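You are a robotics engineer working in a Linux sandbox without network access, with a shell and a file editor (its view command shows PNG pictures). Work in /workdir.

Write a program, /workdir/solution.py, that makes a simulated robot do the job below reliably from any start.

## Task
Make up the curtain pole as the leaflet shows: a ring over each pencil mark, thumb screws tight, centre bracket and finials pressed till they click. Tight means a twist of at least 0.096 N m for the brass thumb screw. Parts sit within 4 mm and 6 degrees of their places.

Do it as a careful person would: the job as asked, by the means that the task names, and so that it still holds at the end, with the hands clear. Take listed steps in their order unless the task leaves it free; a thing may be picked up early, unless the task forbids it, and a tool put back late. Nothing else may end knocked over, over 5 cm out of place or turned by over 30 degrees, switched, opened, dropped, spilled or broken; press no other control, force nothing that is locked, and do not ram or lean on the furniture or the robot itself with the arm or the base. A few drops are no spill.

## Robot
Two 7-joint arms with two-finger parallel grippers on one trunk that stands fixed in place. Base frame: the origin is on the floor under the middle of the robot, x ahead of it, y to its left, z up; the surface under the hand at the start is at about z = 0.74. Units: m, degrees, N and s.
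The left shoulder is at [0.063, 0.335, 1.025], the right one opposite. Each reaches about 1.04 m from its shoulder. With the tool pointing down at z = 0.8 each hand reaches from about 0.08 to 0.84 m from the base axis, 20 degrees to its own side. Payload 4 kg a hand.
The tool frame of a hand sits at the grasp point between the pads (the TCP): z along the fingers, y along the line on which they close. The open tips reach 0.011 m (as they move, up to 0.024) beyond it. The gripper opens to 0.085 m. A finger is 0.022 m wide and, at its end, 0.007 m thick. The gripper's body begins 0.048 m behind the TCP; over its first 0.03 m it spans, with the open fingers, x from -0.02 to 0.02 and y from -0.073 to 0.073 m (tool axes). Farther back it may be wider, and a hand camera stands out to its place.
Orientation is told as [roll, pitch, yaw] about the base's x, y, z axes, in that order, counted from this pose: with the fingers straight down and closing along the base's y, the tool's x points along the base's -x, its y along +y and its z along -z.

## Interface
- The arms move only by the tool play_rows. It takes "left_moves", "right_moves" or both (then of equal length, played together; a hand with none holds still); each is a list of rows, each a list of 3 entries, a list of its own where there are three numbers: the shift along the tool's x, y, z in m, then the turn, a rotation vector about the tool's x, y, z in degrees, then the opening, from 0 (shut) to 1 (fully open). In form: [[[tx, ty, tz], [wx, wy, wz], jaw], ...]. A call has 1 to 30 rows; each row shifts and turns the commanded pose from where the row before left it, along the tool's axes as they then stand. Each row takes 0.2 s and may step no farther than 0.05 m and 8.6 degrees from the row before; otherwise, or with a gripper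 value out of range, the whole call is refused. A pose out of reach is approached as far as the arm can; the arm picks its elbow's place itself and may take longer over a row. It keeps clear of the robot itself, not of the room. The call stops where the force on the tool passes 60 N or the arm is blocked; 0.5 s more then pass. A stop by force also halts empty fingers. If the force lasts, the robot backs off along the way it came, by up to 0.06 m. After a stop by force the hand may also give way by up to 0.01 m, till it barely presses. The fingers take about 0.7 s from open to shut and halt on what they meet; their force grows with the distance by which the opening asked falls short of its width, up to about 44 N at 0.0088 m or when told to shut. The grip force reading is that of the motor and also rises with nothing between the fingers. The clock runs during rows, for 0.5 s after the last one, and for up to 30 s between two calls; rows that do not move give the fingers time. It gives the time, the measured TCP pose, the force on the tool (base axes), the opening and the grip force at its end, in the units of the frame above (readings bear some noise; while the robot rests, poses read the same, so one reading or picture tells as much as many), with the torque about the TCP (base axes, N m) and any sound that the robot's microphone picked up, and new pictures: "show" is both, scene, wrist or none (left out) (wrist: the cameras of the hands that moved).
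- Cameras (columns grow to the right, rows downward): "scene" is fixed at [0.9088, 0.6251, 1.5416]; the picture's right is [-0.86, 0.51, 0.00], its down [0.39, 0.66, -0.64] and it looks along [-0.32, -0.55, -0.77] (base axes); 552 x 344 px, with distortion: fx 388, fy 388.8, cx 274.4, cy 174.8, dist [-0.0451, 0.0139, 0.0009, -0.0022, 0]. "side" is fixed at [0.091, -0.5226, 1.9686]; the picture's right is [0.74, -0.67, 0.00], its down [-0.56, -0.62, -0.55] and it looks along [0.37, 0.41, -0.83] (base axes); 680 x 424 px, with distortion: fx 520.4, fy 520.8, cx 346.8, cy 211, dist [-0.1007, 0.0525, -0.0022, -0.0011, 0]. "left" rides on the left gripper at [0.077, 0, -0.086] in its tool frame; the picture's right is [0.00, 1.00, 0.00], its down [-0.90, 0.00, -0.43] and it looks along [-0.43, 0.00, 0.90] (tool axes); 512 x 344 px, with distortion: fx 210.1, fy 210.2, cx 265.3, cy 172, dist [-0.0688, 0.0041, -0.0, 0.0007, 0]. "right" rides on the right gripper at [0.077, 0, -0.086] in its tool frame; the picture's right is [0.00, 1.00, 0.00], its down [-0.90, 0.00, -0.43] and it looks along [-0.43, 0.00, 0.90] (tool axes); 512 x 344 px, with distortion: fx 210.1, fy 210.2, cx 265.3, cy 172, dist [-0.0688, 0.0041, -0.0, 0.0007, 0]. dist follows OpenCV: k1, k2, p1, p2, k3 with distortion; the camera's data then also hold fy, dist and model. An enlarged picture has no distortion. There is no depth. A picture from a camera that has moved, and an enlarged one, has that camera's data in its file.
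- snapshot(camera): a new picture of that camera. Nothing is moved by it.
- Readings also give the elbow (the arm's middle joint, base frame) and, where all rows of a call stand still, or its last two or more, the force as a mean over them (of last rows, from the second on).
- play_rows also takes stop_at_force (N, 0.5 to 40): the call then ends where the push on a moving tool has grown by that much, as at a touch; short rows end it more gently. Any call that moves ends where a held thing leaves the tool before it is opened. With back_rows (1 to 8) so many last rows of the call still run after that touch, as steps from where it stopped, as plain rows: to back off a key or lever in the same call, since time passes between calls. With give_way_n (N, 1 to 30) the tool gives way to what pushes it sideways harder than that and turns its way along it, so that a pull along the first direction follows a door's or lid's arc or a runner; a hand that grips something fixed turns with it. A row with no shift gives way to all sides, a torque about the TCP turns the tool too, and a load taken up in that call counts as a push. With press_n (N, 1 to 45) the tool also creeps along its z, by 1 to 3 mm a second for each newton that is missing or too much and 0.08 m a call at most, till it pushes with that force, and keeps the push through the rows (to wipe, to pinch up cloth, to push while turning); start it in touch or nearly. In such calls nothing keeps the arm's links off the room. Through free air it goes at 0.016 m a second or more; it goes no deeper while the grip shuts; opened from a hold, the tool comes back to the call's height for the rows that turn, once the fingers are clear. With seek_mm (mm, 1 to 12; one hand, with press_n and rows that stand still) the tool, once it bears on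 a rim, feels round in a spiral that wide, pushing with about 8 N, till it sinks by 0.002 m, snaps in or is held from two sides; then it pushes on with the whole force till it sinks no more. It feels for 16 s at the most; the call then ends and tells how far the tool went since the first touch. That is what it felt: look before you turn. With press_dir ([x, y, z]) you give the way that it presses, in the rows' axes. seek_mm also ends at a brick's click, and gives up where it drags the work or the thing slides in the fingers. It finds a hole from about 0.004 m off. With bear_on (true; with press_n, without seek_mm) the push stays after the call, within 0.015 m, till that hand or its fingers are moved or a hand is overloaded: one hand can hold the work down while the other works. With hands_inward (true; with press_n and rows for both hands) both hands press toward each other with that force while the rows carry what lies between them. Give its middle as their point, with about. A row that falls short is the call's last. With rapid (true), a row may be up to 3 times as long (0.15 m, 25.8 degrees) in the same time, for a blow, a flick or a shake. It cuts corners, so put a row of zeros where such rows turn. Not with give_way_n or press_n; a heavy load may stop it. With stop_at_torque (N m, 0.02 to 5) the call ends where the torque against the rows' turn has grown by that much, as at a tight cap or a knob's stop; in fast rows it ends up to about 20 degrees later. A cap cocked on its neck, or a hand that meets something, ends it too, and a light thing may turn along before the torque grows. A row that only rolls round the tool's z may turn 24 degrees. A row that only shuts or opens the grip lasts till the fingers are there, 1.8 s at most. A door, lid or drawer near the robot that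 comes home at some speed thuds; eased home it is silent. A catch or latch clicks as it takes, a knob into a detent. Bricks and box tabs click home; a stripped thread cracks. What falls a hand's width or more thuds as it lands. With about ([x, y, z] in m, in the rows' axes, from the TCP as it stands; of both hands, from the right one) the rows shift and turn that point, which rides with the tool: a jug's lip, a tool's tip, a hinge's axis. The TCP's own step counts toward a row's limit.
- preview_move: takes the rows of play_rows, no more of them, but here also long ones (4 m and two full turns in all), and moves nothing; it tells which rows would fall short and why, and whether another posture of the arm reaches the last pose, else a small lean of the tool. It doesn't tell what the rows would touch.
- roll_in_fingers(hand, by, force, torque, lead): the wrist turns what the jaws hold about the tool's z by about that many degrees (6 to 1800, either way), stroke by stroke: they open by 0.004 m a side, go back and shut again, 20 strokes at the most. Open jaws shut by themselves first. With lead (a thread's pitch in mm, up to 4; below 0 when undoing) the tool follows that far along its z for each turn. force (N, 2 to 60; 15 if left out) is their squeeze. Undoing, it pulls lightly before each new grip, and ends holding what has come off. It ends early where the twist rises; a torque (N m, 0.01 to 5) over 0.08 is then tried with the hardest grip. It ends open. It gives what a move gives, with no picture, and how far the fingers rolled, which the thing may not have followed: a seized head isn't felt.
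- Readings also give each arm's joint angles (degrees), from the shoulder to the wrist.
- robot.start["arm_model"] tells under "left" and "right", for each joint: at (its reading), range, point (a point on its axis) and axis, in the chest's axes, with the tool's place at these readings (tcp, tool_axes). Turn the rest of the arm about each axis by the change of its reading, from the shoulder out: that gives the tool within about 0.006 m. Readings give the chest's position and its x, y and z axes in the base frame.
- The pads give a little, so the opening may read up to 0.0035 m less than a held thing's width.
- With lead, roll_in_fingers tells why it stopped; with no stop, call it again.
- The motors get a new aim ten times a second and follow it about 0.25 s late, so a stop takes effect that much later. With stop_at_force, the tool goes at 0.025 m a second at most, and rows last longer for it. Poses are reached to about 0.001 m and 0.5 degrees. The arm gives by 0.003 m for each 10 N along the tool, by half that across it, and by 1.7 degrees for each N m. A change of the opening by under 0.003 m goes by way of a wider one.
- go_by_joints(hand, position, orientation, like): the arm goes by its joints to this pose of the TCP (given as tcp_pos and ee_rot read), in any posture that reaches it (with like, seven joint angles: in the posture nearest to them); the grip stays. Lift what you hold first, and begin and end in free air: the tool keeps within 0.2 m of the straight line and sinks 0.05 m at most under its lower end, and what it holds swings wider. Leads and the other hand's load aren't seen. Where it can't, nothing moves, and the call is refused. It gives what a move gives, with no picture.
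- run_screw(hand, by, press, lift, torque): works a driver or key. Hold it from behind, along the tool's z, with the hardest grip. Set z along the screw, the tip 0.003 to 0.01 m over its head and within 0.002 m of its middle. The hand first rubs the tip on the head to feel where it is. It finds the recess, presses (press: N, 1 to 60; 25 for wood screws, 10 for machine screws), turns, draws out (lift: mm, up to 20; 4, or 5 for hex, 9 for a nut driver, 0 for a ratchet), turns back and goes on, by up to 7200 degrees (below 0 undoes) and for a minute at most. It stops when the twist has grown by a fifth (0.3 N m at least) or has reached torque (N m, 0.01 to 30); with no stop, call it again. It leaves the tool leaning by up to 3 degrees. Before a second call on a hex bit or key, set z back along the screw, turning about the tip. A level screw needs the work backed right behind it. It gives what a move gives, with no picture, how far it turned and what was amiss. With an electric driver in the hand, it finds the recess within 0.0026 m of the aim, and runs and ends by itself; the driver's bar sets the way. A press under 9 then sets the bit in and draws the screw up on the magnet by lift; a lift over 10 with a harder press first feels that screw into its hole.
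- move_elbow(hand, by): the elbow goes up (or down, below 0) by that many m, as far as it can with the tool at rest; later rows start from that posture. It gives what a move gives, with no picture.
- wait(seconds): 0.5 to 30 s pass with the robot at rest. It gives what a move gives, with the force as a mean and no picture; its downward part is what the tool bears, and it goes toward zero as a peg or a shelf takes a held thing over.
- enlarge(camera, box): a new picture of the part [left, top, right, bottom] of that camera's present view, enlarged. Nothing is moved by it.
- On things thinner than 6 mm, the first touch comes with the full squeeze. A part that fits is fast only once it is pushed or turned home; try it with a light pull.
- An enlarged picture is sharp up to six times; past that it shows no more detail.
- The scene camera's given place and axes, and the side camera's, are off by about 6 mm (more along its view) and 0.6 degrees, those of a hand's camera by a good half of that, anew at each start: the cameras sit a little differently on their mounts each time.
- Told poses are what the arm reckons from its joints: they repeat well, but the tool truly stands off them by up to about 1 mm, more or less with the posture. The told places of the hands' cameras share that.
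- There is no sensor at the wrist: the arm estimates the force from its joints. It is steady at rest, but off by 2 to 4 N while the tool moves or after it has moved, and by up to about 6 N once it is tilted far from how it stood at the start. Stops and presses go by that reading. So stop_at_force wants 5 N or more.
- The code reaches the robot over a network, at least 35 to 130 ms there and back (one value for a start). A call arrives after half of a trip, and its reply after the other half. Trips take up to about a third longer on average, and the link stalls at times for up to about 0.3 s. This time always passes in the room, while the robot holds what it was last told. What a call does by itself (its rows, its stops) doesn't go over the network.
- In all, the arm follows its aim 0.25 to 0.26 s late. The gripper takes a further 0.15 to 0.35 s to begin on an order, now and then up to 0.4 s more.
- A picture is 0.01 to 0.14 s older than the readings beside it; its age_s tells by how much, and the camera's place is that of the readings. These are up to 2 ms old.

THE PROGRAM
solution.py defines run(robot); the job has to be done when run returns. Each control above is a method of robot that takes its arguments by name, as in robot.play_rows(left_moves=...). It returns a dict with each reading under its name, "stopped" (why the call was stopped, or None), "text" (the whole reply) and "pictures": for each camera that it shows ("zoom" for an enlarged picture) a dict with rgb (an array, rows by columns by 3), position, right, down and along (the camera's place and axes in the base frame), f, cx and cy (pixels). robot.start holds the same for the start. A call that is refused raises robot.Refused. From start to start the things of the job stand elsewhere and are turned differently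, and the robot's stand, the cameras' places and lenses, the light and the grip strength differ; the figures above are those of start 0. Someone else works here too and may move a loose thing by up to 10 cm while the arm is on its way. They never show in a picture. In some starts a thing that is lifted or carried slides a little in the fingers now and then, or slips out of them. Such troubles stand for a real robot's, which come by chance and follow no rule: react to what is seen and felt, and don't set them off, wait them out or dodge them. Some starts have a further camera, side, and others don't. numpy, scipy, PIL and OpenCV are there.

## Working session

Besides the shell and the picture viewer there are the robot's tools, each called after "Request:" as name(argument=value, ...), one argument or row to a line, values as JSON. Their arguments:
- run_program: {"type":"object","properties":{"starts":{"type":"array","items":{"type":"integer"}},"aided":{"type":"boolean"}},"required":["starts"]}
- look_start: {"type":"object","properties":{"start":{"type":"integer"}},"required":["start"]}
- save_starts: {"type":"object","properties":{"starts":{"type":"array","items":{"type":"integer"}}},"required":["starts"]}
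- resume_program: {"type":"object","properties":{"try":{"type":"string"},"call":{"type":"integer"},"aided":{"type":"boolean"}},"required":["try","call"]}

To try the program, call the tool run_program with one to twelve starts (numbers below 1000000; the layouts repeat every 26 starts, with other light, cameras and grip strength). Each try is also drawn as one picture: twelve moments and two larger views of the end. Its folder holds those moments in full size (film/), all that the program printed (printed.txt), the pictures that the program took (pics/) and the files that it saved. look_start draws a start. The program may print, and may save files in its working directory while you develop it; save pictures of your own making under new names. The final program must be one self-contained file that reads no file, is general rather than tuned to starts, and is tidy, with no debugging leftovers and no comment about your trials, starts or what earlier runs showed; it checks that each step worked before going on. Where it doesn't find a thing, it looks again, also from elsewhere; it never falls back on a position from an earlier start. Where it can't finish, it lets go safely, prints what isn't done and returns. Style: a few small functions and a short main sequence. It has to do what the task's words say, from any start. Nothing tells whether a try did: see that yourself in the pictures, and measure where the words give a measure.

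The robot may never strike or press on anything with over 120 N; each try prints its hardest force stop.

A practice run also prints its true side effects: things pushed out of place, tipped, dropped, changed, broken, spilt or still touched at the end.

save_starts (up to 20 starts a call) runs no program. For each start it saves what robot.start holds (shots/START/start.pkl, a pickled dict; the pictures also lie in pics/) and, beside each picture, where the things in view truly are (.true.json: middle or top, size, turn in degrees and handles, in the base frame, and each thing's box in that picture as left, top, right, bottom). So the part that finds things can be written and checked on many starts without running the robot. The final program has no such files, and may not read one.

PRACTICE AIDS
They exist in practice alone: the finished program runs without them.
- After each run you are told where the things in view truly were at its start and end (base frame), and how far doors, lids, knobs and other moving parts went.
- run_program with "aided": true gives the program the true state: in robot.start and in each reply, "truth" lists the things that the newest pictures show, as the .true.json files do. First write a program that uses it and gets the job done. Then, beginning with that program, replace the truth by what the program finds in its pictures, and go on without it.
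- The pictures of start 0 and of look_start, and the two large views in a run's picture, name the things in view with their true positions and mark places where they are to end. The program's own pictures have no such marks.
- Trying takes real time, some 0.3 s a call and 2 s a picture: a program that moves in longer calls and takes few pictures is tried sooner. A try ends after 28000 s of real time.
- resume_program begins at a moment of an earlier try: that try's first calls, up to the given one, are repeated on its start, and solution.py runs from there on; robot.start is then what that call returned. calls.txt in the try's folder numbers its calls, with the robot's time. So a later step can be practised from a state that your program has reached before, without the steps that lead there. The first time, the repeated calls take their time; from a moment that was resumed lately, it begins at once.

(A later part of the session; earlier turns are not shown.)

```bash
cd /workdir/dev; cat e_parts.py d_see.py
```

```text
# ---------------------------------------------------------------- the parts
# Frames: brackets, rings and poles have y along the pole; screws and finials stand on their origin, z up;
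# the batten has its origin on the table under its middle and x away from the robot. Sizes are in mm.

TABLE = 0.74
PLATE_TOP, POLE_AXIS, BLOCK_TOP = 0.024, 0.090, 0.106
MARKS = (0.064, 0.108, 0.152)
RING_RADIUS, RING_WIRE, POLE_RADIUS = 0.0187, 0.0024, 0.008


class Kind:
    """What a sort of thing looks like (layers of cue, solids, solids that only hide) and the room it takes."""

    def __init__(self, name, layers, room):
        self.name, self.layers, self.spare, self.perches = name, layers, [], []
        self.room = np.array(room, float) / 1000
        self.solids = [solid for _, solids, _ in layers for solid in solids]
        self.body = self.solids + [solid for _, _, hiders in layers for solid in hiders]
        self.dark = [solid for cue, solids, _ in layers for solid in solids if cue is DARK]
        self.balls = np.vstack([self._fill(*b) for b in self.room])
        self.corners = np.vstack([box(*b) for b in room])
        self.middle = (self.corners.min(0) + self.corners.max(0)) / 2

    @staticmethod
    def _fill(centre, size):
        radius = min(size.min() / 2, 0.008)
        spans = [np.linspace(radius - s / 2, s / 2 - radius, int(np.ceil(s / radius / 2))) for s in size]
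        return [np.r_[centre + p, radius] for p in itertools.product(*spans)]


def hoop(pieces=20):
    a = np.linspace(0, 2 * np.pi, pieces + 1)
    beads = [ball(1000 * RING_RADIUS * np.array([np.sin(t), 0, np.cos(t)]), 1000 * RING_WIRE, 60) for t in a]
    return [np.vstack(pair) for pair in zip(beads, beads[1:])]


ENDS = (1, -1)
PLATES = [box((0, 0, 23), (48, 52, 2))] + [box((0, 212 * e, 23), (52, 76, 2)) for e in ENDS]
SHOES = [box((0, 193 * e, 28), (45, 42, 8)) for e in ENDS]
LINES = [box((0, 1000 * y * e, 22), (68, 2, 0.2)) for y in MARKS for e in ENDS]
BATTEN = Kind("batten", [(DARK, PLATES + LINES, SHOES), (WARM, [box((0, 0, 11), (75, 500, 22), 1.5)], PLATES + SHOES)],
              [((0, 0, 12), (75, 500, 24)), ((0, 0, 30), (10, 20, 12)),
               ((0, 193, 28), (45, 42, 8)), ((0, -193, 28), (45, 42, 8))])
CENTRE = Kind("centre bracket",
              [(DARK, [box((0, 0, 67.7), (25, 72, 28.6), 3.2), box((0, 0, 35), (14, 14, 60), 0.7),
                       box((0, 0, 9), (25.4, 36, 18), 1)], []),
               (DARK, [lathe((0, 20 * e, 82), Z, (0, 3.1)) for e in ENDS], [])],
              [((0, 0, 67.7), (25, 72, 28.6)), ((0, 0, 35), (14, 14, 40)), ((0, 0, 9), (26, 36, 18))])
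END = Kind("end bracket",
           [(DARK, [lathe((0, 0, 66), Y, (-6.9, 13.1), (-6.3, 13.7), (6.3, 13.7), (6.9, 13.1)),
                    box((0, 0, 30), (13.7, 13.7, 56), 0.5),
                    np.vstack([box((0, 0, 2), (30, 24, 4)), box((0, 0, 2), (24, 30, 4))])], [])],
           [((0, 0, 66), (27, 14, 27)), ((0, 0, 30), (14, 14, 52)), ((0, 0, 2), (30, 30, 4))])
POLE = Kind("half pole",
            [(DARK, [lathe((0, 0, 0), Y, (0, 6.8), (1.2, 7.9), (200.5, 7.9), (201.5, 7))],
              [lathe((0, 0, 0), Y, (190, 4.7), (216, 4.7))])],
            [((0, 101, 0), (15, 202, 7)), ((0, 101, 0), (7, 202, 15)), ((0, 209, 0), (8, 14, 8))])
SCREW = Kind("thumb screw",
             [(WARM, [lathe((0, 0, 0), Z, (10, 9.9), (21.5, 9.9), (22, 9.4)),
                      lathe((0, 0, 0), Z, (0, 2.9), (11, 2.9))], [])],
             [((0, 0, 16), (19, 19, 12)), ((0, 0, 5), (6, 6, 10))])
FINIAL = Kind("finial",
              [(WARM, [ball((0, 0, 33.5), 16.1), lathe((0, 0, 0), Z, (0, 11), (1, 12), (11.5, 12), (15.5, 8))], [])],
              [((0, 0, 33.5), (30, 30, 32)), ((0, 0, 9), (23, 23, 18))])
RING = Kind("ring", [(WARM, hoop(), [])],
            [((0, 0, 19), (28, 5, 5)), ((0, 0, -22), (28, 5, 11)), ((18, 0, 0), (7, 5, 36)), ((-18, 0, 0), (7, 5, 36))])
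EYELET = Kind("eyelet", [(WARM, [lathe((0, 0, -24.5), Y, (-0.9, 3.5), (0.9, 3.5))], [])], [((0, 0, -24.5), (7, 2, 7))])
RACK = Kind("ring rack", [(WARM, [box((0, 0, 3), (60.5, 211, 6)), box((0, 0, 19), (32, 210, 26))], [])],
            [((0, 0, 3), (60, 210, 6)), ((0, 0, 19), (32, 210, 26))])
CRADLE = Kind("pole cradle",
              [(WARM, [box((0, 0, 3), (88, 132, 6))] + [box((0, 58 * e, 12), (88, 16, 24)) for e in ENDS], [])],
              [((0, 0, 3), (95, 139, 6))] + [((0, 59 * e, 12), (95, 21, 24)) for e in ENDS])
BLOCK = Kind("screw block", [(WARM, [box((0, 0, 9), (40, 100, 18))], [])], [((0, 0, 9), (40, 100, 18))])
WORK = Kind("curtain pole", [(DARK, [], [])], [((0, 0, 72), (28, 72, 100)), ((0, 0, 78), (44, 420, 52))])


def resting(kind, *orientations):
    """Poses of a kind's middle, over a point of the table, when it rests in these orientations."""
    points = np.vstack(kind.solids) - kind.middle
    return [shift(z=-apply(R, points)[:, 2].min()) @ R for R in orientations]


UPRIGHT, END_FOR_END = np.eye(4), shift(y=0.2015) @ turn(Z, 180)
IN_CRADLE, IN_RACK, RACK_PITCH = 0.024, 0.041, 0.034
for _kind in (BATTEN, RACK, CRADLE, BLOCK):
    _kind.rests = resting(_kind, UPRIGHT)
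CENTRE.rests = resting(CENTRE, UPRIGHT, turn(Y, 90), turn(X, 180))
END.rests = resting(END, UPRIGHT, turn(Y, 91), turn(X, 96.1))
SCREW.rests = resting(SCREW, UPRIGHT, turn(Y, 90), turn(X, 180))
FINIAL.rests = resting(FINIAL, UPRIGHT, turn(Y, 83))
POLE.rests = resting(POLE, UPRIGHT)
RING.rests = resting(RING, turn(X, 90))
# A half pole that has fallen may also lie with one end or both on other things.
POLE.perches = [shift(z=z) @ turn(X, tilt) for z, tilt in ((0.022, 8), (0.032, 16), (0.031, 0), (0.038, 4))]


def yaws(kind, rest, step):
    """The different ways in which a kind, resting so, can be turned on the table."""
    upright = abs(rest[2, 2]) > 0.99
    if upright and kind in (SCREW, FINIAL):
        return [0]
    return np.arange(0, 180 if upright and kind is not POLE else 360, step)


def slots_of(holder):
    """Where rings stand in the rack, or half poles lie in the cradle."""
    if holder.kind is RACK:
        return [holder.pose @ shift(0, RACK_PITCH * (k - 2.5), IN_RACK) for k in range(6)]
    return [holder.pose @ shift(0.026 * side, -0.101, IN_CRADLE) for side in ENDS]


class Thing:
    """A thing on the table, in a hand, or seated on the batten; `local` is its pose in that carrier's frame,
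    `place` the pose on the batten for which it is meant."""

    def __init__(self, kind, T, rivals=()):
        self.kind, self.carrier, self.local, self.place = kind, None, T, None
        self.rivals, self.doubtful, self.missing, self.fast = list(rivals), False, False, False

    @property
    def middle(self):
        return apply(self.pose, self.kind.middle)

    @property
    def pose(self):
        return self.local if self.carrier is None else self.carrier.pose @ self.local

    @pose.setter
    def pose(self, T):
        self.local = T if self.carrier is None else inv(self.carrier.pose) @ T

    def ride(self, carrier):
        T = self.pose
        self.carrier = carrier
        self.pose = T


def boxes_of(things, more=()):
    """The room these things take: for each box, the pose that takes base coordinates to its own, and its half size."""
    boxes = [(t.pose @ pose(centre), size) for t in things for centre, size in t.kind.room] + list(more)
    return np.reshape([inv(T) for T, _ in boxes], (-1, 4, 4)), np.reshape([size for _, size in boxes], (-1, 3)) / 2


# ---------------------------------------------------------------- fitting outlines to pictures

DARK, WARM = np.array([2.2, 0, -1.6]), np.array([-1.0, 0, 1.0])   # how log colour changes on leaving a part


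class Picture:
    """An undistorted picture of a hand camera, with the hand's own outline as a blind region."""

    def __init__(self, data, arm):
        self.rgb = data["rgb"].astype(np.float32)
        self.f, self.centre = data["f"], np.array([data["cx"], data["cy"]])
        self.size = np.array(self.rgb.shape[1::-1])
        self.arm, self.tool = arm, arm.pose
        self.blind = np.zeros(self.rgb.shape[:2], np.uint8)
        self.paint(hand_solids(arm.gap), self.tool, 0.001, self.blind)
        self.paint(hand_solids(arm.other.gap), arm.other.pose, 0.003, self.blind)

    @property
    def view(self):
        """Takes base coordinates to the camera's."""
        return inv(self.tool @ self.arm.camera)

    def pixels(self, seen):
        return self.centre + self.f * seen[..., :2] / np.maximum(seen[..., 2:], 0.005)

    def paint(self, solids, T, margin=0.0, onto=None):
        mask = np.zeros_like(self.blind) if onto is None else onto
        for solid in solids:
            seen = apply(self.view @ T, solid)
            if seen[:, 2].max() > 0.01:
                hull = cv2.convexHull(np.clip(self.pixels(seen), -20000, 20000).astype(np.float32))
                hull = np.round(hull * 8).astype(np.int32)
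                cv2.fillConvexPoly(mask, hull, 1, shift=3)
                grow = int(2 * margin * self.f / max(seen[:, 2].mean(), 0.05))
                if grow:
                    cv2.polylines(mask, [hull], True, 1, grow, shift=3)
        return mask

    def surround(self, thing):
        """Note what else may hide a thing, and where something as dark as it is lies behind it."""
        others = [t for t in self.arm.cell.things if t is not thing]
        self.screens, self.murk = boxes_of(others), np.zeros_like(self.blind)
        for other in others:
            self.paint(other.kind.dark, other.pose, onto=self.murk)

    def hidden(self, points):
        """Which points (base frame) lie behind other things."""
        frames, halves = self.screens
        eye = inv(self.view)[:3, 3]
        rays = (points - eye - 0.001 * unit(points - eye)) @ np.swapaxes(frames[:, :3, :3], 1, 2) + 1e-12
        start = (frames[:, :3, :3] @ eye + frames[:, :3, 3])[:, None]
        enter, leave = np.sort([(s * halves[:, None] - start) / rays for s in (-1, 1)], axis=0)
        return (np.maximum(enter.max(2), 0) < np.minimum(leave.min(2), 1)).any(0)

    def inside(self, uv, border=2):
        return ((uv > border) & (uv < self.size - 1 - border)).all(-1)

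    def under(self, mask, uv):
        u, v = np.moveaxis(np.clip(np.round(uv), 0, self.size - 1).astype(int), -1, 0)
        return mask[v, u] > 0

    def colours(self, uv, image=None):
        uv = uv.astype(np.float32)
        return cv2.remap(self.rgb if image is None else image, uv[..., 0], uv[..., 1], cv2.INTER_LINEAR,
                         borderMode=cv2.BORDER_REPLICATE)


def hull_outline(picture, solid, M, spacing):
    """Points of a solid on its outline in the picture, and the outward normals there; M takes it to the camera."""
    uv = picture.pixels(apply(M, solid))
    ring = cv2.convexHull(uv.astype(np.float32), returnPoints=False)[:, 0]
    ring = np.append(ring, ring[0])
    steps = np.diff(uv[ring], axis=0)
    run = np.r_[0, np.cumsum(np.linalg.norm(steps, axis=1))]
    at = np.arange(spacing / 2, run[-1], max(spacing, run[-1] / 1500))
    edge = np.searchsorted(run, at) - 1
    share = ((at - run[edge]) / np.diff(run)[edge])[:, None]
    return (1 - share) * solid[ring[edge]] + share * solid[ring[edge + 1]], unit(steps[edge, ::-1] * (1, -1))


def outline(picture, layers, T, spacing=4.0):
    """The visible outline of a model at T: model points, their normals in the picture, and colour cues."""
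    M = picture.view @ T
    found = [(np.zeros((0, 3)), np.zeros((0, 2)), np.zeros((0, 3)))]
    for cue, solids, hiders in layers:
        mask = picture.paint(solids + hiders, T) | picture.blind | picture.murk * (cue is DARK)
        for solid in solids:
            if apply(M, solid)[:, 2].min() < 0.02:
                continue
            points, normals = hull_outline(picture, solid, M, spacing)
            uv = picture.pixels(apply(M, points))
            keep = picture.inside(uv, 4) & ~picture.under(mask, uv + 2.5 * normals)
            keep &= ~picture.under(picture.blind, uv - 2 * normals)
            found.append((points[keep], normals[keep], np.tile(cue, (keep.sum(), 1))))
    return [np.vstack(column) for column in zip(*found)]


def find_edges(picture, uv, normals, cues, reach):
    """Offset along each normal of the best edge within reach (pixels), and whether it is a clear one."""
    steps = np.arange(-np.ceil(reach) - 4, np.ceil(reach) + 4.1, 0.5)
    line = uv[:, None] + steps[None, :, None] * normals[:, None]
    sideways = normals[:, None, ::-1] * (1, -1)
    profile = sum(picture.colours(line + k * sideways) for k in (-1.2, 0, 1.2)) / 3
    level = np.einsum("nsc,nc->ns", np.log(profile + 10), cues)
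    rise = ndimage.gaussian_filter1d(level, 1.0, axis=1)
    rise = rise[:, 11:-5] - rise[:, 5:-11]
    best = 8 + (np.minimum(rise, 0.5 + 0.2 * rise) * np.exp(-0.5 * (steps[8:-8] / reach) ** 2)).argmax(1)
    rows = np.arange(len(uv))[:, None]
    window = profile[rows, best[:, None] + np.arange(-6, 7)]
    within, beyond = window[:, :3].mean(1), window[:, -3:].mean(1)
    change = beyond - within
    share = np.einsum("nsc,nc->ns", window[:, 2:-2] - within[:, None], change)
    share = np.clip(share / (np.sum(change ** 2, axis=1, keepdims=True) + 1e-6), 0, 1)
    offset = steps[best] + 2.25 - 0.5 * share.sum(1)
    return offset, rise[rows[:, 0], best - 8] > 0.12


def match(picture, layers, T, reach):
    """Pairs of model points and the edge points seen for them within reach (metres), and how many were sought."""
    points, normals, cues = outline(picture, layers, T)
    shown = ~picture.hidden(apply(T, points))
    points, normals, cues = points[shown], normals[shown], cues[shown]
    if not len(points):
        return points, normals, np.zeros((0, 2)), 0
    seen = apply(picture.view @ T, points)
    uv = picture.pixels(seen)
    offset, clear = find_edges(picture, uv, normals, cues, max(2.0, reach * picture.f / np.median(seen[:, 2])))
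    return points[clear], normals[clear], (uv + offset[:, None] * normals)[clear], len(points)


def misfits(picture, M, points, normals, edges):
    """Distances of the edges from the outline, in metres at the thing."""
    seen = apply(M, points)
    return np.sum((picture.pixels(seen) - edges) * normals, axis=1) * seen[:, 2] / picture.f


def solve(residuals, x, spread, noise):
    """Robust Gauss-Newton steps on x, which is held to zero as firmly as its spread says."""
    for _ in range(4):
        r = residuals(x)
        J = np.column_stack([(residuals(x + 1e-5 * e) - r) / 1e-5 for e in np.eye(len(x))])
        w = 0.1 / (noise * (1 + (r / noise) ** 2)) ** 2
        x = x - np.linalg.solve(J.T * w @ J + np.diag(spread ** -2.0), J.T * w @ r + x / spread ** 2)
    return x


def narrowing(reach):
    return [r for r in (0.02, 0.012, 0.007, 0.004, 0.002) if r <= reach] + [0.001, 0.001]


def in_si(spread):
    return np.maximum(np.r_[np.array(spread[:3]) / 1000, np.radians(spread[3:])], 1e-7)


def fit(pictures, thing, spread, reach, frame=None, slack=0.0006):
    """Move a thing's model until its outline lies on the edges. The spread (3 x mm, 3 x degrees) says how free it is
    in the frame. Gives the pose, the share of the outline that agrees within the slack, and its number of points."""
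    frame = thing.pose if frame is None else frame
    local = inv(frame) @ thing.pose
    for picture in pictures:
        picture.surround(thing)
    views = [p.view @ frame for p in pictures]
    grain = min(np.linalg.norm(apply(V @ local, thing.kind.middle)) / p.f for p, V in zip(pictures, views))
    x = np.zeros(6)

    def residuals(x):
        T = twist(x) @ local
        return np.concatenate([misfits(p, V @ T, *m[:3]) for p, V, m in zip(pictures, views, pairs)])

    for reach in narrowing(reach):
        pairs = [match(p, thing.kind.layers, frame @ twist(x) @ local, reach) for p in pictures]
        x = solve(residuals, x, in_si(spread), max(0.4 * reach, 0.7 * grain))
    sought = sum(m[3] for m in pairs)
    return frame @ twist(x) @ local, np.sum(np.abs(residuals(x)) < max(slack, 1.2 * grain)) / max(sought, 1), sought


def calibrate(cell, pictures):
    """Fit the batten and the mounts of both hand cameras together."""
    batten, arms = cell.batten, list(cell.arms.values())
    start = batten.pose
    for picture in pictures:
        picture.surround(batten)
    spread = np.r_[in_si((10, 10, 0.5, 0.05, 0.05, 3)), np.tile(in_si((3, 3, 4, 0.4, 0.4, 0.4)), 2)]
    x = np.zeros(18)

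    def residuals(x):
        batten.pose = start @ twist(x[:6])
        for arm, change in zip(arms, x[6:].reshape(2, 6)):
            arm.camera = CAMERA_AS_TOLD @ twist(change)
        return np.concatenate([misfits(p, p.view @ batten.pose, *m[:3]) for p, m in zip(pictures, pairs)] + [[]])

    pairs = []
    for reach in [0.012] + narrowing(0.012):
        residuals(x)
        pairs = [match(p, BATTEN.layers, batten.pose, reach) for p in pictures]
        x = solve(residuals, x, spread, max(0.4 * reach, 0.0005))
    return np.sum(np.abs(residuals(x)) < 0.001) / max(sum(m[3] for m in pairs), 1)
```

```bash
cd /workdir; ls runs | tail -20; cat dev/z_dev.py; cat dev/m_quick.py; cat dev/build.sh; cat dev/final.sh
```

```text
038_start301
038_start306
038_start310
038_start319
039_start301
039_start306
039_start310
039_start319
040_start321
040_start332
040_start342
040_start351
041_start365
041_start372
041_start379
041_start386
042_start1000
042_start1001
042_start1002
042_start1003
# ---- development aids
import pickle, sys, time, traceback, base64, zlib, builtins
np.set_printoptions(precision=4, suppress=True, linewidth=190)
LOG = open('log.txt', 'w', buffering=1)
def log(*a): builtins.print(*a, file=LOG)
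class Dev: watch = False; torque = False; quiet = False; calls = 0; pics = 0; tag = ''; cell = None; t0 = time.time()
_call = Cell.call
def _logged(self, control, **k):
    Dev.cell = self
    try: r = _call(self, control, **k); Dev.calls += 1
    except self.robot.Refused as e:
        log('  REFUSED', control, k.get('hand'), np.round(k.get('position', 0), 3), np.round(k.get('orientation', 0)), np.round(k.get('like', 0)), 'from', self.reply.get(str(k.get('hand')) + '_joint angles'), e); raise
    if control not in ('enlarge', 'snapshot'):
        h = k.get('hand') or ('left' if 'left_moves' in k else 'right')
        extra = {a: b for a, b in r.items() if a not in KNOWN and 'allow' not in a and 'mean' not in a and 'still' not in a}
        opts = {a: np.round(b, 2).tolist() if not isinstance(b, (bool, str)) else b for a, b in k.items() if 'moves' not in a and a not in ('hand', 'position', 'orientation', 'like')}
        c = lambda v: str(v).replace(',', '')
        opts.pop('press_dir', 0)
        log(f"  #{Dev.calls} {r.get('time_s')} {control[:2]} {h[0]}{len(k.get(h + '_moves', []))} {opts or ''}", c(r.get(h + '_tcp_pos')), c(r.get(h + '_ee_rot')), 'F', c(r.get(h + '_mean force', r.get(h + '_wrist_force'))), 'M' + c(r.get(h + '_ft_torque')) if Dev.torque else '', 'g', r.get(h + '_finger_gap'), r.get(h + '_grip_force'),
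            np.round(r.get(h + '_joint angles')).astype(int).tolist() if control[:2] == 'go' else '', r['stopped'] or '', extra or '')
        if Dev.watch: tr(self, 'ring')
    return r
Cell.call = _logged
_picture = Arm.picture
def _counted(self, frame):
    Dev.calls += 1; return _picture(self, frame)
Arm.picture = _counted
KNOWN = {'stopped', 'text', 'time_s', 'pictures', 'truth', 'chest position', 'chest axes'} | {f'{h}_{n}' for h in ('left', 'right') for n in ('tcp_pos', 'ee_rot', 'wrist_force', 'ft_torque', 'finger_gap', 'grip_force', 'joint angles', 'elbow')}
_pinit = Picture.__init__
def _pic(self, data, arm):
    _pinit(self, data, arm); Dev.pics += 1
    self.name = f'p{Dev.calls + 0:04d}'
    things = [(t.kind.name, t.pose, 'hand' if isinstance(t.carrier, Arm) else 'batten' if t.carrier else None) for t in arm.cell.things]
    d = dict(data, side=arm.side, gap=arm.gap, camera=arm.camera, things=things, T=arm.pose, q=arm.read('joint angles'), other_q=arm.other.read('joint angles'), other_T=arm.other.pose, bounds=dict(table=arm.cell.table, front=arm.cell.front, left=arm.cell.left, right=arm.cell.right), truth=arm.cell.reply.get('truth'))
    d['rgb'] = cv2.imencode('.png', data['rgb'])[1]
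    pickle.dump(d, open(self.name + '.pkl', 'wb'))
Picture.__init__ = _pic
_fit = fit
FITS = []
def fit(pictures, thing, spread, reach, frame=None, **k):
    r = _fit(pictures, thing, spread, reach, frame, **k)
    F = thing.pose if frame is None else frame
    D = inv(F) @ r[0] @ inv(thing.pose) @ F
    if not Dev.quiet:
        log(f"    fit {thing.kind.name} {[p.name for p in pictures][:2]} d={np.round(D[:3, 3] * 1000, 2)} r={np.round(rotvec(D), 2)} q={r[1]:.2f} n={r[2]} at {r[0][:3, 3]}")
        FITS.append(([p.name for p in pictures], thing.kind.name, thing.pose, r[0]))
    return r
def scene(cell, name, P=None, size=0.15, cam='scene'):
    lens = cell.robot.start['pictures'].get(cam) or START_LENS[cam]
    c = np.array([lens['right'], lens['down'], lens['along']]) @ (np.array(P) - lens['position']); u = np.array([lens['cx'], lens['cy']]) + lens['f'] * c[:2] / c[2]; w = size / c[2] * lens['f'] / 2
    H, W = lens['rgb'].shape[:2]
    r = cell.call('enlarge', camera=cam, box=[int(max(0, u[0] - 1.6 * w)), int(max(0, u[1] - w)), int(min(W, u[0] + 1.6 * w)), int(min(H, u[1] + w))])
    cv2.imwrite(name + '.png', r['pictures']['zoom']['rgb'][..., ::-1])
def truth(cell, *names):
    r = cell.call('snapshot', camera='side'); t = r.get('truth') or []
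    log('TRUTH', [(x['name'], x['centre'], x['yaw'], x['tilt']) for x in t if any(n in x['name'] for n in names)])
def save_state(cell, name):
    ix = {id(t): i for i, t in enumerate(cell.things)}
    st = dict(things=[(t.kind.name, t.local, t.carrier.side if isinstance(t.carrier, Arm) else ix.get(id(t.carrier))) for t in cell.things], more=[(t.place, t.missing, t.fast) for t in cell.things],
              arms={s: {k: (v if k != 'grip' or v is None else v.__dict__) for k, v in a.__dict__.items() if k not in ('cell', 'pose')} for s, a in cell.arms.items()},
              cell={k: v for k, v in cell.__dict__.items() if k not in ('robot', 'reply', 'arms', 'things', 'batten', 'pressed')}, calls=Dev.calls,
              lens={c: {k: (v if k != 'rgb' else np.zeros(v.shape[:2] + (0,))) for k, v in p.items()} for c, p in cell.robot.start['pictures'].items()})
    pickle.dump(st, open(f'state_{name}.pkl', 'wb')); log('STATE', name, 'call', Dev.calls, 'time', cell.reply['time_s'], 'real', round(time.time() - Dev.t0))
def load_state(robot, text):
    st = pickle.loads(zlib.decompress(base64.b64decode(text)))
    robot.start['pictures'] = st['lens']
    cell = Cell(robot); K = {v.name: v for v in globals().values() if isinstance(v, Kind)}
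    cell.things = [Thing(K[n], T) for n, T, c in st['things']]
    for t, (n, T, c) in zip(cell.things, st['things']): t.carrier = cell.arms[c] if isinstance(c, str) else None if c is None else cell.things[c]
    for t, m in zip(cell.things, st['more']): t.place, t.missing, t.fast = m
    cell.batten = next((t for t in cell.things if t.kind is BATTEN), None)
    for s, a in st['arms'].items(): cell.arms[s].__dict__.update(a)
    for a in cell.arms.values():
        if a.grip: d = a.grip; a.grip = Grip((0, 0, 0), 0, 0, 0, 0); a.grip.__dict__.update(d)
    cell.__dict__.update(st['cell']); Dev.calls = st['calls']
    return cell
def guarded(body):
    def run(robot):
        try: body(robot)
        except Exception: log(traceback.format_exc()); builtins.print(traceback.format_exc()[-200:])
        pickle.dump(FITS, open('fits.pkl', 'wb')); log('END real', round(time.time() - Dev.t0), 'calls', Dev.calls, 'pics', Dev.pics)
    return run
KINDS={'oak batten':BATTEN,'centre bracket':CENTRE,'end bracket':END,'half pole':POLE,'brass thumb screw':SCREW,'brass ball finial':FINIAL,'brass curtain ring':RING}
def from_truth(tt):
    things=[]
    for t in tt:
        k=KINDS.get(t['name']); x,y,z=t['centre']
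        if k is None: continue
        if k is BATTEN: T=standing(x,y,TABLE,(t['yaw']+180)%180-90)
        elif k is POLE: T=standing(x,y,TABLE+IN_CRADLE,(t['yaw']+90)%180-90)
        elif k is RING: T=standing(x,y,TABLE+IN_RACK,(t['yaw']+180)%180-90)
        elif k is SCREW and t['tilt']>150: T=standing(x,y,TABLE+0.022)@turn(X,180)
        else: T=standing(x,y,TABLE,t['yaw']+90)
        things.append(Thing(k,T))
    poles=sorted([t for t in things if t.kind is POLE],key=lambda t:t.pose[0,3]); rings=[t for t in things if t.kind is RING]
    if len(poles)==2:
        T=poles[0].pose.copy(); T[:3,3]=(poles[0].pose[:3,3]+poles[1].pose[:3,3])/2; T[2,3]=TABLE; things.append(Thing(CRADLE,T))
        poles[0].pose=poles[0].pose@shift(y=-0.108); poles[1].pose=poles[1].pose@turn(Z,180)@shift(y=-0.108)
    if len(rings)==6:
        T=rings[0].pose.copy(); T[:3,3]=np.mean([r.pose[:3,3] for r in rings],0); T[2,3]=TABLE; things.append(Thing(RACK,T))
    return things
def aided_things(cell):
    tt=[]
    for cam in ('scene','side','left','right'):
        if cam in cell.robot.start['pictures']:
            for t in cell.call('snapshot',camera=cam).get('truth') or []:
                if not any(o['name']==t['name'] and o['centre']==t['centre'] for o in tt): tt.append(t)
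    cell.things=from_truth(tt); cell.batten=next(t for t in cell.things if t.kind is BATTEN)
    ys=[t.pose[1,3] for t in cell.things]; cell.left=max(0.42,max(ys)+0.04); cell.right=min(-0.54,min(ys)-0.04)
    log([t.kind.name for t in cell.things])
def where(cell,thing):
    T=inv(cell.batten.pose)@thing.pose; log('    AT',thing.kind.name,np.round(T[:3,3]*1000,1),'y',np.round(T[:3,1],3),'z',np.round(T[:3,2],3))
def tr(cell,*names,cam='scene'):
    if 'truth' not in cell.robot.start: return
    t=cell.call('snapshot',camera=cam).get('truth')
    if not t: return
    b=[x for x in t if 'batten' in x['name']][0]; B=standing(*b['centre'][:2],TABLE,(b['yaw']+180)%180-90)
    log('      TRUE batten',b['centre'],b['yaw'],[(x['name'][-6:],np.round(apply(inv(B),x['centre'])*1000,1).tolist(),round((x['yaw']-b['yaw']+90)%180-90,1),x['tilt']) for x in t if any(n in x['name'] for n in names) and x['centre'][2]>0.79])
QUICK=1
def done(name, action, *arguments):
    cell = arguments[0] if isinstance(arguments[0], Cell) else arguments[0].cell
    try:
        action(*arguments)
    except (Trouble, cell.robot.Refused, np.linalg.LinAlgError) as trouble:
        log('TROUBLE', name, trouble, [f'{f.name}:{f.lineno}' for f in traceback.extract_tb(trouble.__traceback__)[1:-1]]); builtins.print('TROUBLE', name, str(trouble)[:50])
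        save_state(cell, f'trouble{Dev.calls}')
        if 'truth' in cell.robot.start: alltruth(cell)
        return False
    return True
def alltruth(cell):
    tt=[]
    for cam in ('scene','side'):
        if cam in cell.robot.start['pictures']:
            for t in cell.call('snapshot',camera=cam).get('truth') or []:
                if not any(o['name']==t['name'] and o['centre']==t['centre'] for o in tt): tt.append(t)
    log('ALLTRUE',[(t['name'].split()[-1],t['centre'],t['yaw'],t['tilt']) for t in tt])
_plan=plan
def plan(cell,kind,path,arms):
    w=_plan(cell,kind,path,arms); log('  PLAN',kind.name,w.arm.side,'grip',(kind.grips+kind.spare).index(w.grip),round(w.cost,1),'direct' if w.path is path else 'RELAY'); return w
if globals().get('QUICK'):
    def fit_screw(cell,end):
        if not seated_at(cell, SCREW, screw_place(end)): start_screw(cell,end)
        s=seated_at(cell, SCREW, screw_place(end)); s.missing=False
@guarded
def run(robot):
    cell=load_state(robot,STATE) if 'STATE' in globals() else Cell(robot)
    if getattr(cell,'troubled',0): done('resume',recover,cell)
    steps=[("finding the parts", get_ready), ("making room", make_room)]+leaflet()+leaflet()*(not globals().get('QUICK'))
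    for k,(name,*step) in enumerate(steps):
        if k<getattr(cell,'step',0): continue
        log('STEP',k,name); cell.step=k; cell.troubled=0; save_state(cell,f'{k}'); cell.troubled=1
        if not attempt(cell,name,*step): builtins.print('NOT DONE',name); break
        if k<17: tr(cell,'')
        if k>=globals().get('LAST',99): return
    log('STEP',99,'withdraw'); withdraw(cell); tr(cell,'')
#!/bin/bash
# usage: build.sh main.py [state.pkl]
cd /workdir/dev
cat [a-k]_*.py z_dev.py > /workdir/solution.py
if [ -n "$2" ]; then python3 -c "
import base64,zlib,sys,pickle
b=open('$2','rb').read(); print('STATE=%r'%base64.b64encode(zlib.compress(b)).decode()); print('resume at call',pickle.loads(b)['calls'],file=sys.stderr)" >> /workdir/solution.py; fi
cat $1 >> /workdir/solution.py
python3 -m py_compile /workdir/solution.py
#!/bin/bash
cd /workdir/dev
cat [a-k]_*.py | grep -vE '^\s*log\(' > /workdir/solution.py
python3 -m py_compile /workdir/solution.py
```

```bash
cd /workdir; grep -h -i "heard\|snap\|click" runs/040*/log.txt | cut -c1-250 | head -40; grep -h "screw rests at" runs/0[34]*/log.txt | awk '{print $NF}' | xargs printf "%.2f "
```

```text
  #100 234.6 pl r6 {'stop_at_force': 12} [0.8127 -0.0919 0.8311] [-0.3 32.3 171.5] F [1.9 -2.0 2.1]  g 0.072 25.6  stopped in row 6 (right hand): the force on the tool changed by as much as was asked; the commanded pose now lies on the row's line, as
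  #1005 1605.2 pl l5 {'stop_at_force': 8} [0.8441 0.1439 0.8383] [32.1 -18.7 -109.1] F [0.7 3.9 -0.4]  g 0.032 25.9   {'heard': 'snap', 'stops so far': 1}
  #1041 1667.8 pl r5 {'stop_at_force': 8} [0.7773 -0.3411 0.8349] [26.6 52.2 -76.3] F [-2.6 -1.2 -0.2]  g 0.0325 25.4   {'heard': 'snap', 'stops so far': 1}
  #226 468.7 pl r6 {'stop_at_force': 12} [0.8034 -0.0098 0.8322] [0.1 62.3 170.7] F [1.3 -0.9 2.4]  g 0.0721 22.8  stopped in row 6 (right hand): the force on the tool changed by as much as was asked; the commanded pose now lies on the row's line, as
  #1291 2079.2 go r0  [0.6062 -0.1294 1.0308] [0.1 24.1 -179.9] F [-0.9 -1.4 1.5]  g 0.0 18.9 [-7, 33, -55, 83, 48, 63, -56] stopped (right hand): the held thing left the tool; the commanded pose is now the measured one {'heard': 'thud', 'stopped (ri
  #1411 2283.8 pl l5 {'stop_at_force': 10} [0.8407 0.2283 0.8378] [31.9 -18.3 -110.7] F [-1.1 0.2 0.0]  g 0.0323 23.1  stopped in row 5 (left hand): the force on the tool changed by as much as was asked; the commanded pose now lies on the row's line,
  #1448 2353.7 pl r5 {'stop_at_force': 8} [0.764 -0.2547 0.8366] [1.5 54.8 -98.5] F [-0.8 -3.2 2.5]  g 0.032 23.0   {'heard': 'snap'}
  #101 230.6 pl r6 {'stop_at_force': 12} [0.7926 0.0509 0.8314] [0.1 32.4 -178.0] F [-0.3 -0.7 -0.3]  g 0.072 28.9  stopped in row 6 (right hand): the force on the tool changed by as much as was asked; the commanded pose now lies on the row's line, a
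  #932 1456.1 pl l5 {'stop_at_force': 8} [0.7849 0.2923 0.8373] [-21.4 42.8 76.8] F [2.1 0.7 -2.4]  g 0.0321 28.6   {'heard': 'snap'}
  #967 1522.9 pl r5 {'stop_at_force': 8} [0.7988 -0.1969 0.8377] [18.9 43.4 -74.9] F [0.3 -2.0 1.0]  g 0.0328 28.7   {'heard': 'snap'}
  #491 928.4 pl r5 {'stop_at_force': 8} [0.88 -0.0997 0.8357] [0.1 60.5 180.0] F [0.7 -0.6 -2.8]  g 0.072 31.6   {'heard': 'snap'}
-0.98 -0.69 -0.63 -0.86 -0.55 -3.12 -1.00 -0.38 -0.86 0.99 5.62 3.06 4.85 -0.93 -0.53 -2.48 -0.91 -1.37 -0.98 -0.94 -1.59 -1.59 -1.79 1.38 -0.16 -0.55 -1.29 0.70 -0.88 -1.18 -0.74 -1.12 -0.23 -0.06 0.21 -1.05 -0.38 
```

```bash
cd /workdir; grep -h -o "'heard': '[^']*'" runs/*/log.txt | sort | uniq -c; grep -h -B6 -A3 "'heard': 'snap'" runs/040_start342/log.txt | cut -c1-220 | tail -50; cat runs/042_start1003/printed.txt; tail -5 runs/042_start1003/calls.txt; head -5 runs/042_start1003/calls.txt
```

```text
     57 'heard': 'snap'
     12 'heard': 'thud'
      1 'heard': 'thud, thud'
    fit batten ['p0097'] d=[-0.    0.03 -0.01] r=[ 0.    0.   -0.03] q=1.00 n=244 at [0.7923 0.0491 0.7398]
  #98 228.6 pl r5 {'stop_at_force': 8} [0.7928 0.0508 0.8325] [0.1 32.2 -178.0] F [0.2 -0.1 -1.8]  g 0.072 28.7   
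    fit batten ['p0099'] d=[ 0.63  0.18 -0.  ] r=[-0.   -0.   -0.04] q=1.00 n=238 at [0.7929 0.0493 0.7398]
    fit centre bracket ['p0100'] d=[-0.01  0.    0.03] r=[ 0.01  0.03 -0.01] q=0.99 n=180 at [0.7933 0.0494 0.7647]
    fit centre bracket ['p0100'] d=[-0.02  0.    0.04] r=[ 0.01  0.05 -0.02] q=0.99 n=179 at [0.7933 0.0494 0.7647]
    SHORT [-0.3729 -0.0753  2.0378]
  #101 230.6 pl r6 {'stop_at_force': 12} [0.7926 0.0509 0.8314] [0.1 32.4 -178.0] F [-0.3 -0.7 -0.3]  g 0.072 28.9  stopped in row 6 (right hand): the force on the tool changed by as much as was asked; the commanded pose
  #102 232.0 pl r1  [0.7922 0.0498 0.8316] [0.1 32.4 -178.0] F [0.61 0.07 -1.06]  g 0.0808 0.0   
  #103 233.3 pl r3  [0.759 0.0485 0.8822] [0.1 32.5 -177.9] F [0.6 0.2 -0.8]  g 0.0808 0.1   
  #104 236.6 go r0  [0.5999 -0.3806 1.0397] [0.1 22.3 180.0] F [0.2 -0.9 -0.6]  g 0.0808 0.0 [-24, 20, -24, 90, 9, 50, -1]  
--
  #927 1450.5 pl r3  [0.7789 -0.1909 0.7969] [0.0 19.9 -148.7] F [0.0 -0.3 0.0]  g 0.0 20.5   
  #928 1452.6 pl r8 {'press_n': 25, 'bear_on': True} [0.7797 -0.1909 0.7887] [0.3 20.4 -148.7] F [-5.93 -1.31 16.41]  g 0.0 18.9   
  #929 1454.3 pl l2  [0.7846 0.3137 0.8375] [-21.5 42.9 76.8] F [1.9 1.0 0.1]  g 0.0321 29.1   
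    fit finial ['p0930'] d=[ 0.01  0.   -0.03] r=[-0.04 -0.14  0.04] q=0.91 n=134 at [0.7873 0.2728 0.8302]
    fit finial ['p0930'] d=[ 0.3  -0.01 -0.39] r=[-0.09 -2.52  0.1 ] q=0.91 n=132 at [0.7875 0.2728 0.8293]
    fit batten ['p0931'] d=[ 0.05 -0.07 -0.01] r=[ 0. -0.  0.] q=0.98 n=168 at [0.7925 0.0472 0.7402]
  #932 1456.1 pl l5 {'stop_at_force': 8} [0.7849 0.2923 0.8373] [-21.4 42.8 76.8] F [2.1 0.7 -2.4]  g 0.0321 28.6   {'heard': 'snap'}
  #933 1458.2 pl l1  [0.7847 0.2919 0.8375] [-21.3 43.1 76.8] F [1.54 -0.54 -0.73]  g 0.0405 0.0   
  #934 1459.3 pl l3  [0.7722 0.3339 0.8786] [-21.4 43.1 76.7] F [1.6 -0.7 -0.8]  g 0.0405 0.0   
  #935 1460.2 pl r2  [0.779 -0.1912 0.7983] [-0.1 20.3 -148.8] F [1.3 -0.4 -0.1]  g 0.0 21.0   
--
  #962 1518.6 pl l8 {'press_n': 25, 'bear_on': True} [0.7586 0.2796 0.7872] [0.2 51.3 -148.0] F [-5.48 -1.13 18.06]  g 0.0 18.7   
  #963 1519.7 pl r2  [0.7982 -0.2188 0.8387] [19.2 43.1 -75.1] F [0.8 -1.3 1.1]  g 0.0328 29.0   
    fit finial ['p0964'] d=[ 0.04 -0.04 -0.05] r=[-0.07 -0.09  0.07] q=0.86 n=138 at [ 0.8008 -0.177   0.8303]
    fit finial ['p0964'] d=[ 0.37 -0.05 -0.34] r=[-0.2  -2.68  0.17] q=0.87 n=134 at [ 0.8011 -0.177   0.8293]
    fit batten ['p0965'] d=[ 0.04  0.08 -0.03] r=[-0.    0.    0.01] q=0.99 n=169 at [0.7948 0.0492 0.7401]
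  #966 1521.4 pl r1  [0.7992 -0.2187 0.8382] [18.8 43.4 -74.9] F [0.7 -1.3 1.7]  g 0.0328 28.6   
  #967 1522.9 pl r5 {'stop_at_force': 8} [0.7988 -0.1969 0.8377] [18.9 43.4 -74.9] F [0.3 -2.0 1.0]  g 0.0328 28.7   {'heard': 'snap'}
  #968 1524.0 pl r1  [0.7983 -0.197 0.8384] [19.0 43.4 -74.8] F [0.14 -1.83 1.26]  g 0.0412 0.0   
  #969 1525.2 pl r3  [0.7899 -0.2405 0.8802] [19.0 43.4 -74.8] F [0.7 -0.6 1.8]  g 0.0412 0.0   
  #970 1526.1 pl l2  [0.7579 0.2805 0.7989] [0.2 50.0 -148.1] F [1.9 -2.9 1.4]  g 0.0 19.8   
right finial: the finial has not clicked
right finial: the finial has not clicked
right finial: the finial has not clicked
right finial: the finial has not clicked
right finial: the finial has not clicked
right finial: the finial has not clicked
right finial: the finial has not clicked
right finial: the finial has not clicked
right finial: the finial has not clicked
right finial: the finial has not clicked
Not done: right finial, last check of the centre bracket, last check of the left half pole, last check of the right half pole, last check of the left thumb screw, last check of the right thumb screw, last check of the left ring 1, last check of the left ring 2, last check of the left ring 3, last check of the right ring 1, last check of the right ring 2, last check of the right ring 3, last check of the left end bracket, last check of the right end bracket, last check of the left finial, last check of the right finial
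1307 2498.5 s play_rows
1308 2499.5 s play_rows
1309 2500.9 s play_rows
1310 2506.7 s go_by_joints
1311 2510.2 s go_by_joints
1 7.6 s go_by_joints
2 13.6 s go_by_joints
3 19.6 s go_by_joints
4 19.7 s enlarge
5 21.4 s go_by_joints
```

```bash
cd /workdir; for f in runs/0[234]*/log.txt; do grep -B1 "screw rests at" $f | grep -v "^--" | paste - - | sed -E "s/stopped in row ([0-9]+).*screw rests/STOP\1 rests/" | cut -c1-190 | sed "s|^|$(basename $(dirname $f)) |"; done | tail -75
```

```text
029_start130   #200 314.9 pl r7 {'stop_at_force': 5} [0.7746 0.1023 0.8862] [0.4 44.6 -149.8] F [-1.1 1.0 3.1]  g 0.0196 20.8  STOP4 rests at 3.7704040145934705
029_start130   #208 319.6 pl r7 {'stop_at_force': 5} [0.7745 0.1046 0.883] [-0.1 44.2 -150.7] F [-2.2 -1.1 1.9]  g 0.0196 20.4  STOP7 rests at 0.10997971964774034
029_start130   #426 626.8 pl r7 {'stop_at_force': 5} [0.7782 0.0553 0.8813] [0.1 44.2 -105.5] F [-2.2 1.1 2.3]  g 0.0196 20.2  STOP6 rests at -0.8170173778506984
029_start131   #182 319.8 pl r8 {'stop_at_force': 5} [0.765 -0.1471 0.8806] [-0.1 44.1 165.3] F [-0.6 0.4 0.0]  g 0.0196 25.6  STOP8 rests at -0.6384878046445108
029_start131   #387 637.6 pl r8 {'stop_at_force': 5} [0.7604 -0.1849 0.8812] [0.2 44.2 166.1] F [-0.9 0.4 -0.4]  g 0.0196 25.2  STOP7 rests at -0.46700847101657783
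029_start138   #177 283.7 pl l7 {'stop_at_force': 5} [0.8007 0.0301 0.8804] [-0.5 44.3 -150.6] F [1.0 -1.9 0.2]  g 0.0196 29.1  STOP7 rests at -0.3003789261423473
029_start138   #459 755.0 pl r7 {'stop_at_force': 5} [0.787 -0.0046 0.8711] [0.7 55.4 -103.0] F [2.8 0.6 2.0]  g 0.0196 28.6  STOP7 rests at 0.3903224168985975
031_start157   #254 491.9 pl r8 {'stop_at_force': 5} [0.7657 -0.1469 0.8807] [-0.3 44.5 165.1] F [-0.2 0.0 -1.2]  g 0.0196 25.1  STOP8 rests at -0.9842147711655314
031_start157   #280 530.0 pl r8 {'stop_at_force': 5} [0.7734 -0.1979 0.8803] [0.2 44.4 -103.9] F [-1.5 1.9 -1.8]  g 0.0196 24.7  STOP8 rests at -0.6850193840323426
031_start160   #253 462.5 pl l7 {'stop_at_force': 5} [0.7883 0.0648 0.8806] [0.3 45.0 -147.7] F [0.2 -2.8 -0.6]  g 0.0195 39.7  STOP7 rests at -0.6324223955914976
031_start160   #278 498.2 pl l8 {'stop_at_force': 5} [0.7918 0.0328 0.8816] [0.1 35.2 152.6] F [-0.4 0.1 -0.1]  g 0.0195 39.8  STOP8 rests at -0.8574618407247991
031_start167   #260 463.1 pl r8 {'stop_at_force': 5} [0.7481 -0.0089 0.8804] [0.0 43.8 -165.4] F [1.4 -1.4 1.1]  g 0.0195 25.9  STOP8 rests at -0.5500736811844542
031_start167   #283 496.1 pl l8 {'stop_at_force': 5} [0.7597 -0.0408 0.8802] [-0.1 42.5 134.5] F [-2.1 1.7 2.5]  g 0.0195 25.8  STOP8 rests at -3.117782761659887
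031_start168   #259 474.0 pl r7 {'stop_at_force': 5} [0.7781 -0.1211 0.8797] [0.0 44.6 178.2] F [-2.5 -1.3 0.8]  g 0.0196 29.7  STOP6 rests at -0.9990829252796429
031_start168   #282 499.4 pl r7 {'stop_at_force': 5} [0.7881 -0.1603 0.8813] [0.3 44.6 178.9] F [-2.1 -0.6 0.4]  g 0.0196 30.6  STOP7 rests at -0.37760472894801667
033_start221   #188 367.3 pl r7 {'stop_at_force': 5} [0.8794 -0.0857 0.88] [-0.1 44.4 -151.6] F [-1.0 -1.0 0.1]  g 0.0196 24.5  STOP7 rests at -0.8568680821396113
033_start221   #356 681.2 pl l8 {'stop_at_force': 5} [0.8716 -0.1168 0.8775] [0.1 55.9 165.6] F [-1.6 0.6 3.5]  g 0.0196 24.5   	    screw rests at 0.9894494163250334
033_start227   #504 938.3 pl l7 {'stop_at_force': 5} [0.7903 -0.0631 0.8833] [0.4 48.5 -165.9] F [3.3 1.7 1.1]  g 0.0196 21.4  STOP6 rests at 5.615345414599155
033_start227   #510 943.2 pl l8 {'stop_at_force': 5} [0.7913 -0.0626 0.8825] [0.9 44.3 -165.5] F [2.8 2.8 2.2]  g 0.0196 20.9  STOP7 rests at 3.064453375039328
033_start227   #515 947.4 pl l8 {'stop_at_force': 5} [0.7927 -0.0617 0.8832] [2.0 40.5 -165.3] F [3.6 0.5 -0.4]  g 0.0196 21.0  STOP7 rests at 4.849525545893546
033_start227   #683 1244.3 pl r8 {'stop_at_force': 5} [0.7879 -0.1011 0.881] [-0.6 44.6 178.6] F [0.9 -1.5 2.5]  g 0.0196 21.1   	    screw rests at -0.9315789878011904
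033_start231   #319 557.2 pl r8 {'stop_at_force': 5} [0.8337 -0.0291 0.8812] [0.0 44.1 -162.3] F [-1.8 -0.8 0.5]  g 0.0197 39.3  STOP7 rests at -0.5318684947136776
033_start231   #489 853.7 pl l7 {'stop_at_force': 5} [0.8317 -0.0759 0.8816] [1.0 42.8 -176.3] F [-1.3 1.7 0.7]  g 0.0197 40.0  STOP7 rests at -2.475516523321147
035_start238   #209 403.9 pl l7 {'stop_at_force': 5} [0.7856 0.0642 0.8804] [0.0 44.1 -146.9] F [-2.6 -0.5 3.7]  g 0.0196 29.1   	    screw rests at -0.9107613661249181
035_start238   #359 666.8 pl l7 {'stop_at_force': 5} [0.7874 0.0293 0.8812] [0.0 35.1 151.9] F [-2.2 -0.1 2.7]  g 0.0196 28.5  STOP7 rests at -1.366598584963713
035_start245   #213 412.0 pl r8 {'stop_at_force': 5} [0.749 -0.0084 0.8804] [-0.1 43.9 -166.3] F [-0.7 -1.3 0.8]  g 0.0196 27.9  STOP8 rests at -0.9752760253856352
035_start245   #367 690.2 pl r7 {'stop_at_force': 5} [0.7569 -0.0447 0.8801] [-0.1 44.1 179.3] F [-1.4 -1.9 1.8]  g 0.0196 27.5  STOP7 rests at -0.943841219603031
035_start252   #216 433.0 pl r7 {'stop_at_force': 5} [0.8073 -0.1047 0.8803] [-0.2 44.2 -179.7] F [-1.3 0.1 2.1]  g 0.0196 22.1  STOP7 rests at -1.5877383205538387
035_start252   #377 726.2 pl r7 {'stop_at_force': 5} [0.8011 -0.1531 0.8814] [0.3 41.1 -104.8] F [0.1 -1.1 3.9]  g 0.0196 21.7  STOP7 rests at -1.586260026128966
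035_start257   #316 613.5 pl l7 {'stop_at_force': 5} [0.8384 -0.0269 0.88] [-0.2 44.4 -164.1] F [-0.3 3.6 2.2]  g 0.0196 35.8   	    screw rests at -1.7924277833779867
035_start257   #606 1168.3 pl r8 {'stop_at_force': 5} [0.8392 -0.0838 0.8716] [0.4 55.2 -118.7] F [3.4 3.8 -1.1]  g 0.0196 35.5  STOP8 rests at 1.3814747007956096
040_start321   #204 394.0 pl r8 {'stop_at_force': 5} [0.8068 -0.0731 0.8806] [0.4 44.3 -172.2] F [-0.6 0.9 3.5]  g 0.0195 25.4  STOP7 rests at -0.15705845564209509
040_start321   #363 678.6 pl l7 {'stop_at_force': 5} [0.8024 -0.1094 0.8806] [-0.1 44.7 156.6] F [-1.6 0.3 2.3]  g 0.0195 26.4   	    screw rests at -0.5518618191935609
040_start332   #325 617.0 pl r7 {'stop_at_force': 5} [0.7984 0.007 0.8804] [0.0 44.2 -160.1] F [1.3 0.3 2.9]  g 0.0197 22.7  STOP7 rests at -1.2942606292294656
040_start332   #484 894.7 pl r8 {'stop_at_force': 5} [0.797 -0.0422 0.8776] [-0.2 55.6 -100.1] F [1.3 1.5 3.2]  g 0.0197 22.4  STOP7 rests at 0.7041438148721324
040_start342   #197 385.4 pl l7 {'stop_at_force': 5} [0.7855 0.0643 0.8806] [0.1 44.3 -148.4] F [1.6 -3.2 3.8]  g 0.0196 29.3  STOP7 rests at -0.8832371906581094
040_start342   #352 657.8 pl l7 {'stop_at_force': 5} [0.7912 0.0303 0.8817] [0.0 34.9 151.7] F [0.9 -2.2 4.3]  g 0.0196 28.9   	    screw rests at -1.1790095843965676
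040_start351   #587 1069.4 pl r7 {'stop_at_force': 5} [0.8824 -0.0835 0.8812] [-0.3 41.0 -150.7] F [2.8 -0.3 2.7]  g 0.0195 31.8   	    screw rests at -0.7383358403952045
041_start365   #495 932.7 pl r7 {'stop_at_force': 5} [0.7675 -0.1444 0.8808] [0.1 44.1 166.0] F [0.5 -2.4 4.0]  g 0.0196 31.1  STOP7 rests at -1.1209910105019205
041_start365   #769 1455.8 pl r7 {'stop_at_force': 5} [0.772 -0.185 0.8822] [0.5 34.8 166.7] F [-1.1 -2.7 -0.3]  g 0.0196 30.9  STOP6 rests at -0.23180260181102086
041_start372   #343 666.4 pl l7 {'stop_at_force': 5} [0.8029 0.0314 0.8813] [0.0 44.4 -150.8] F [-2.4 -1.8 0.7]  g 0.0196 20.6  STOP6 rests at -0.055938595410004455
041_start372   #501 949.0 pl l7 {'stop_at_force': 5} [0.8022 0.0011 0.8809] [0.0 44.8 149.7] F [-1.7 0.3 -0.8]  g 0.0196 21.1  STOP6 rests at 0.20757428416148804
041_start386   #337 645.2 pl r7 {'stop_at_force': 5} [0.8461 -0.0429 0.8808] [-0.5 44.5 -162.1] F [-1.3 0.0 1.0]  g 0.0197 45.2  STOP7 rests at -1.051816170967973
041_start386   #478 895.0 pl r7 {'stop_at_force': 5} [0.8534 -0.0884 0.8806] [-0.1 44.4 -116.6] F [-1.9 -0.1 1.8]  g 0.0197 44.9  STOP7 rests at -0.3753545717152529
```

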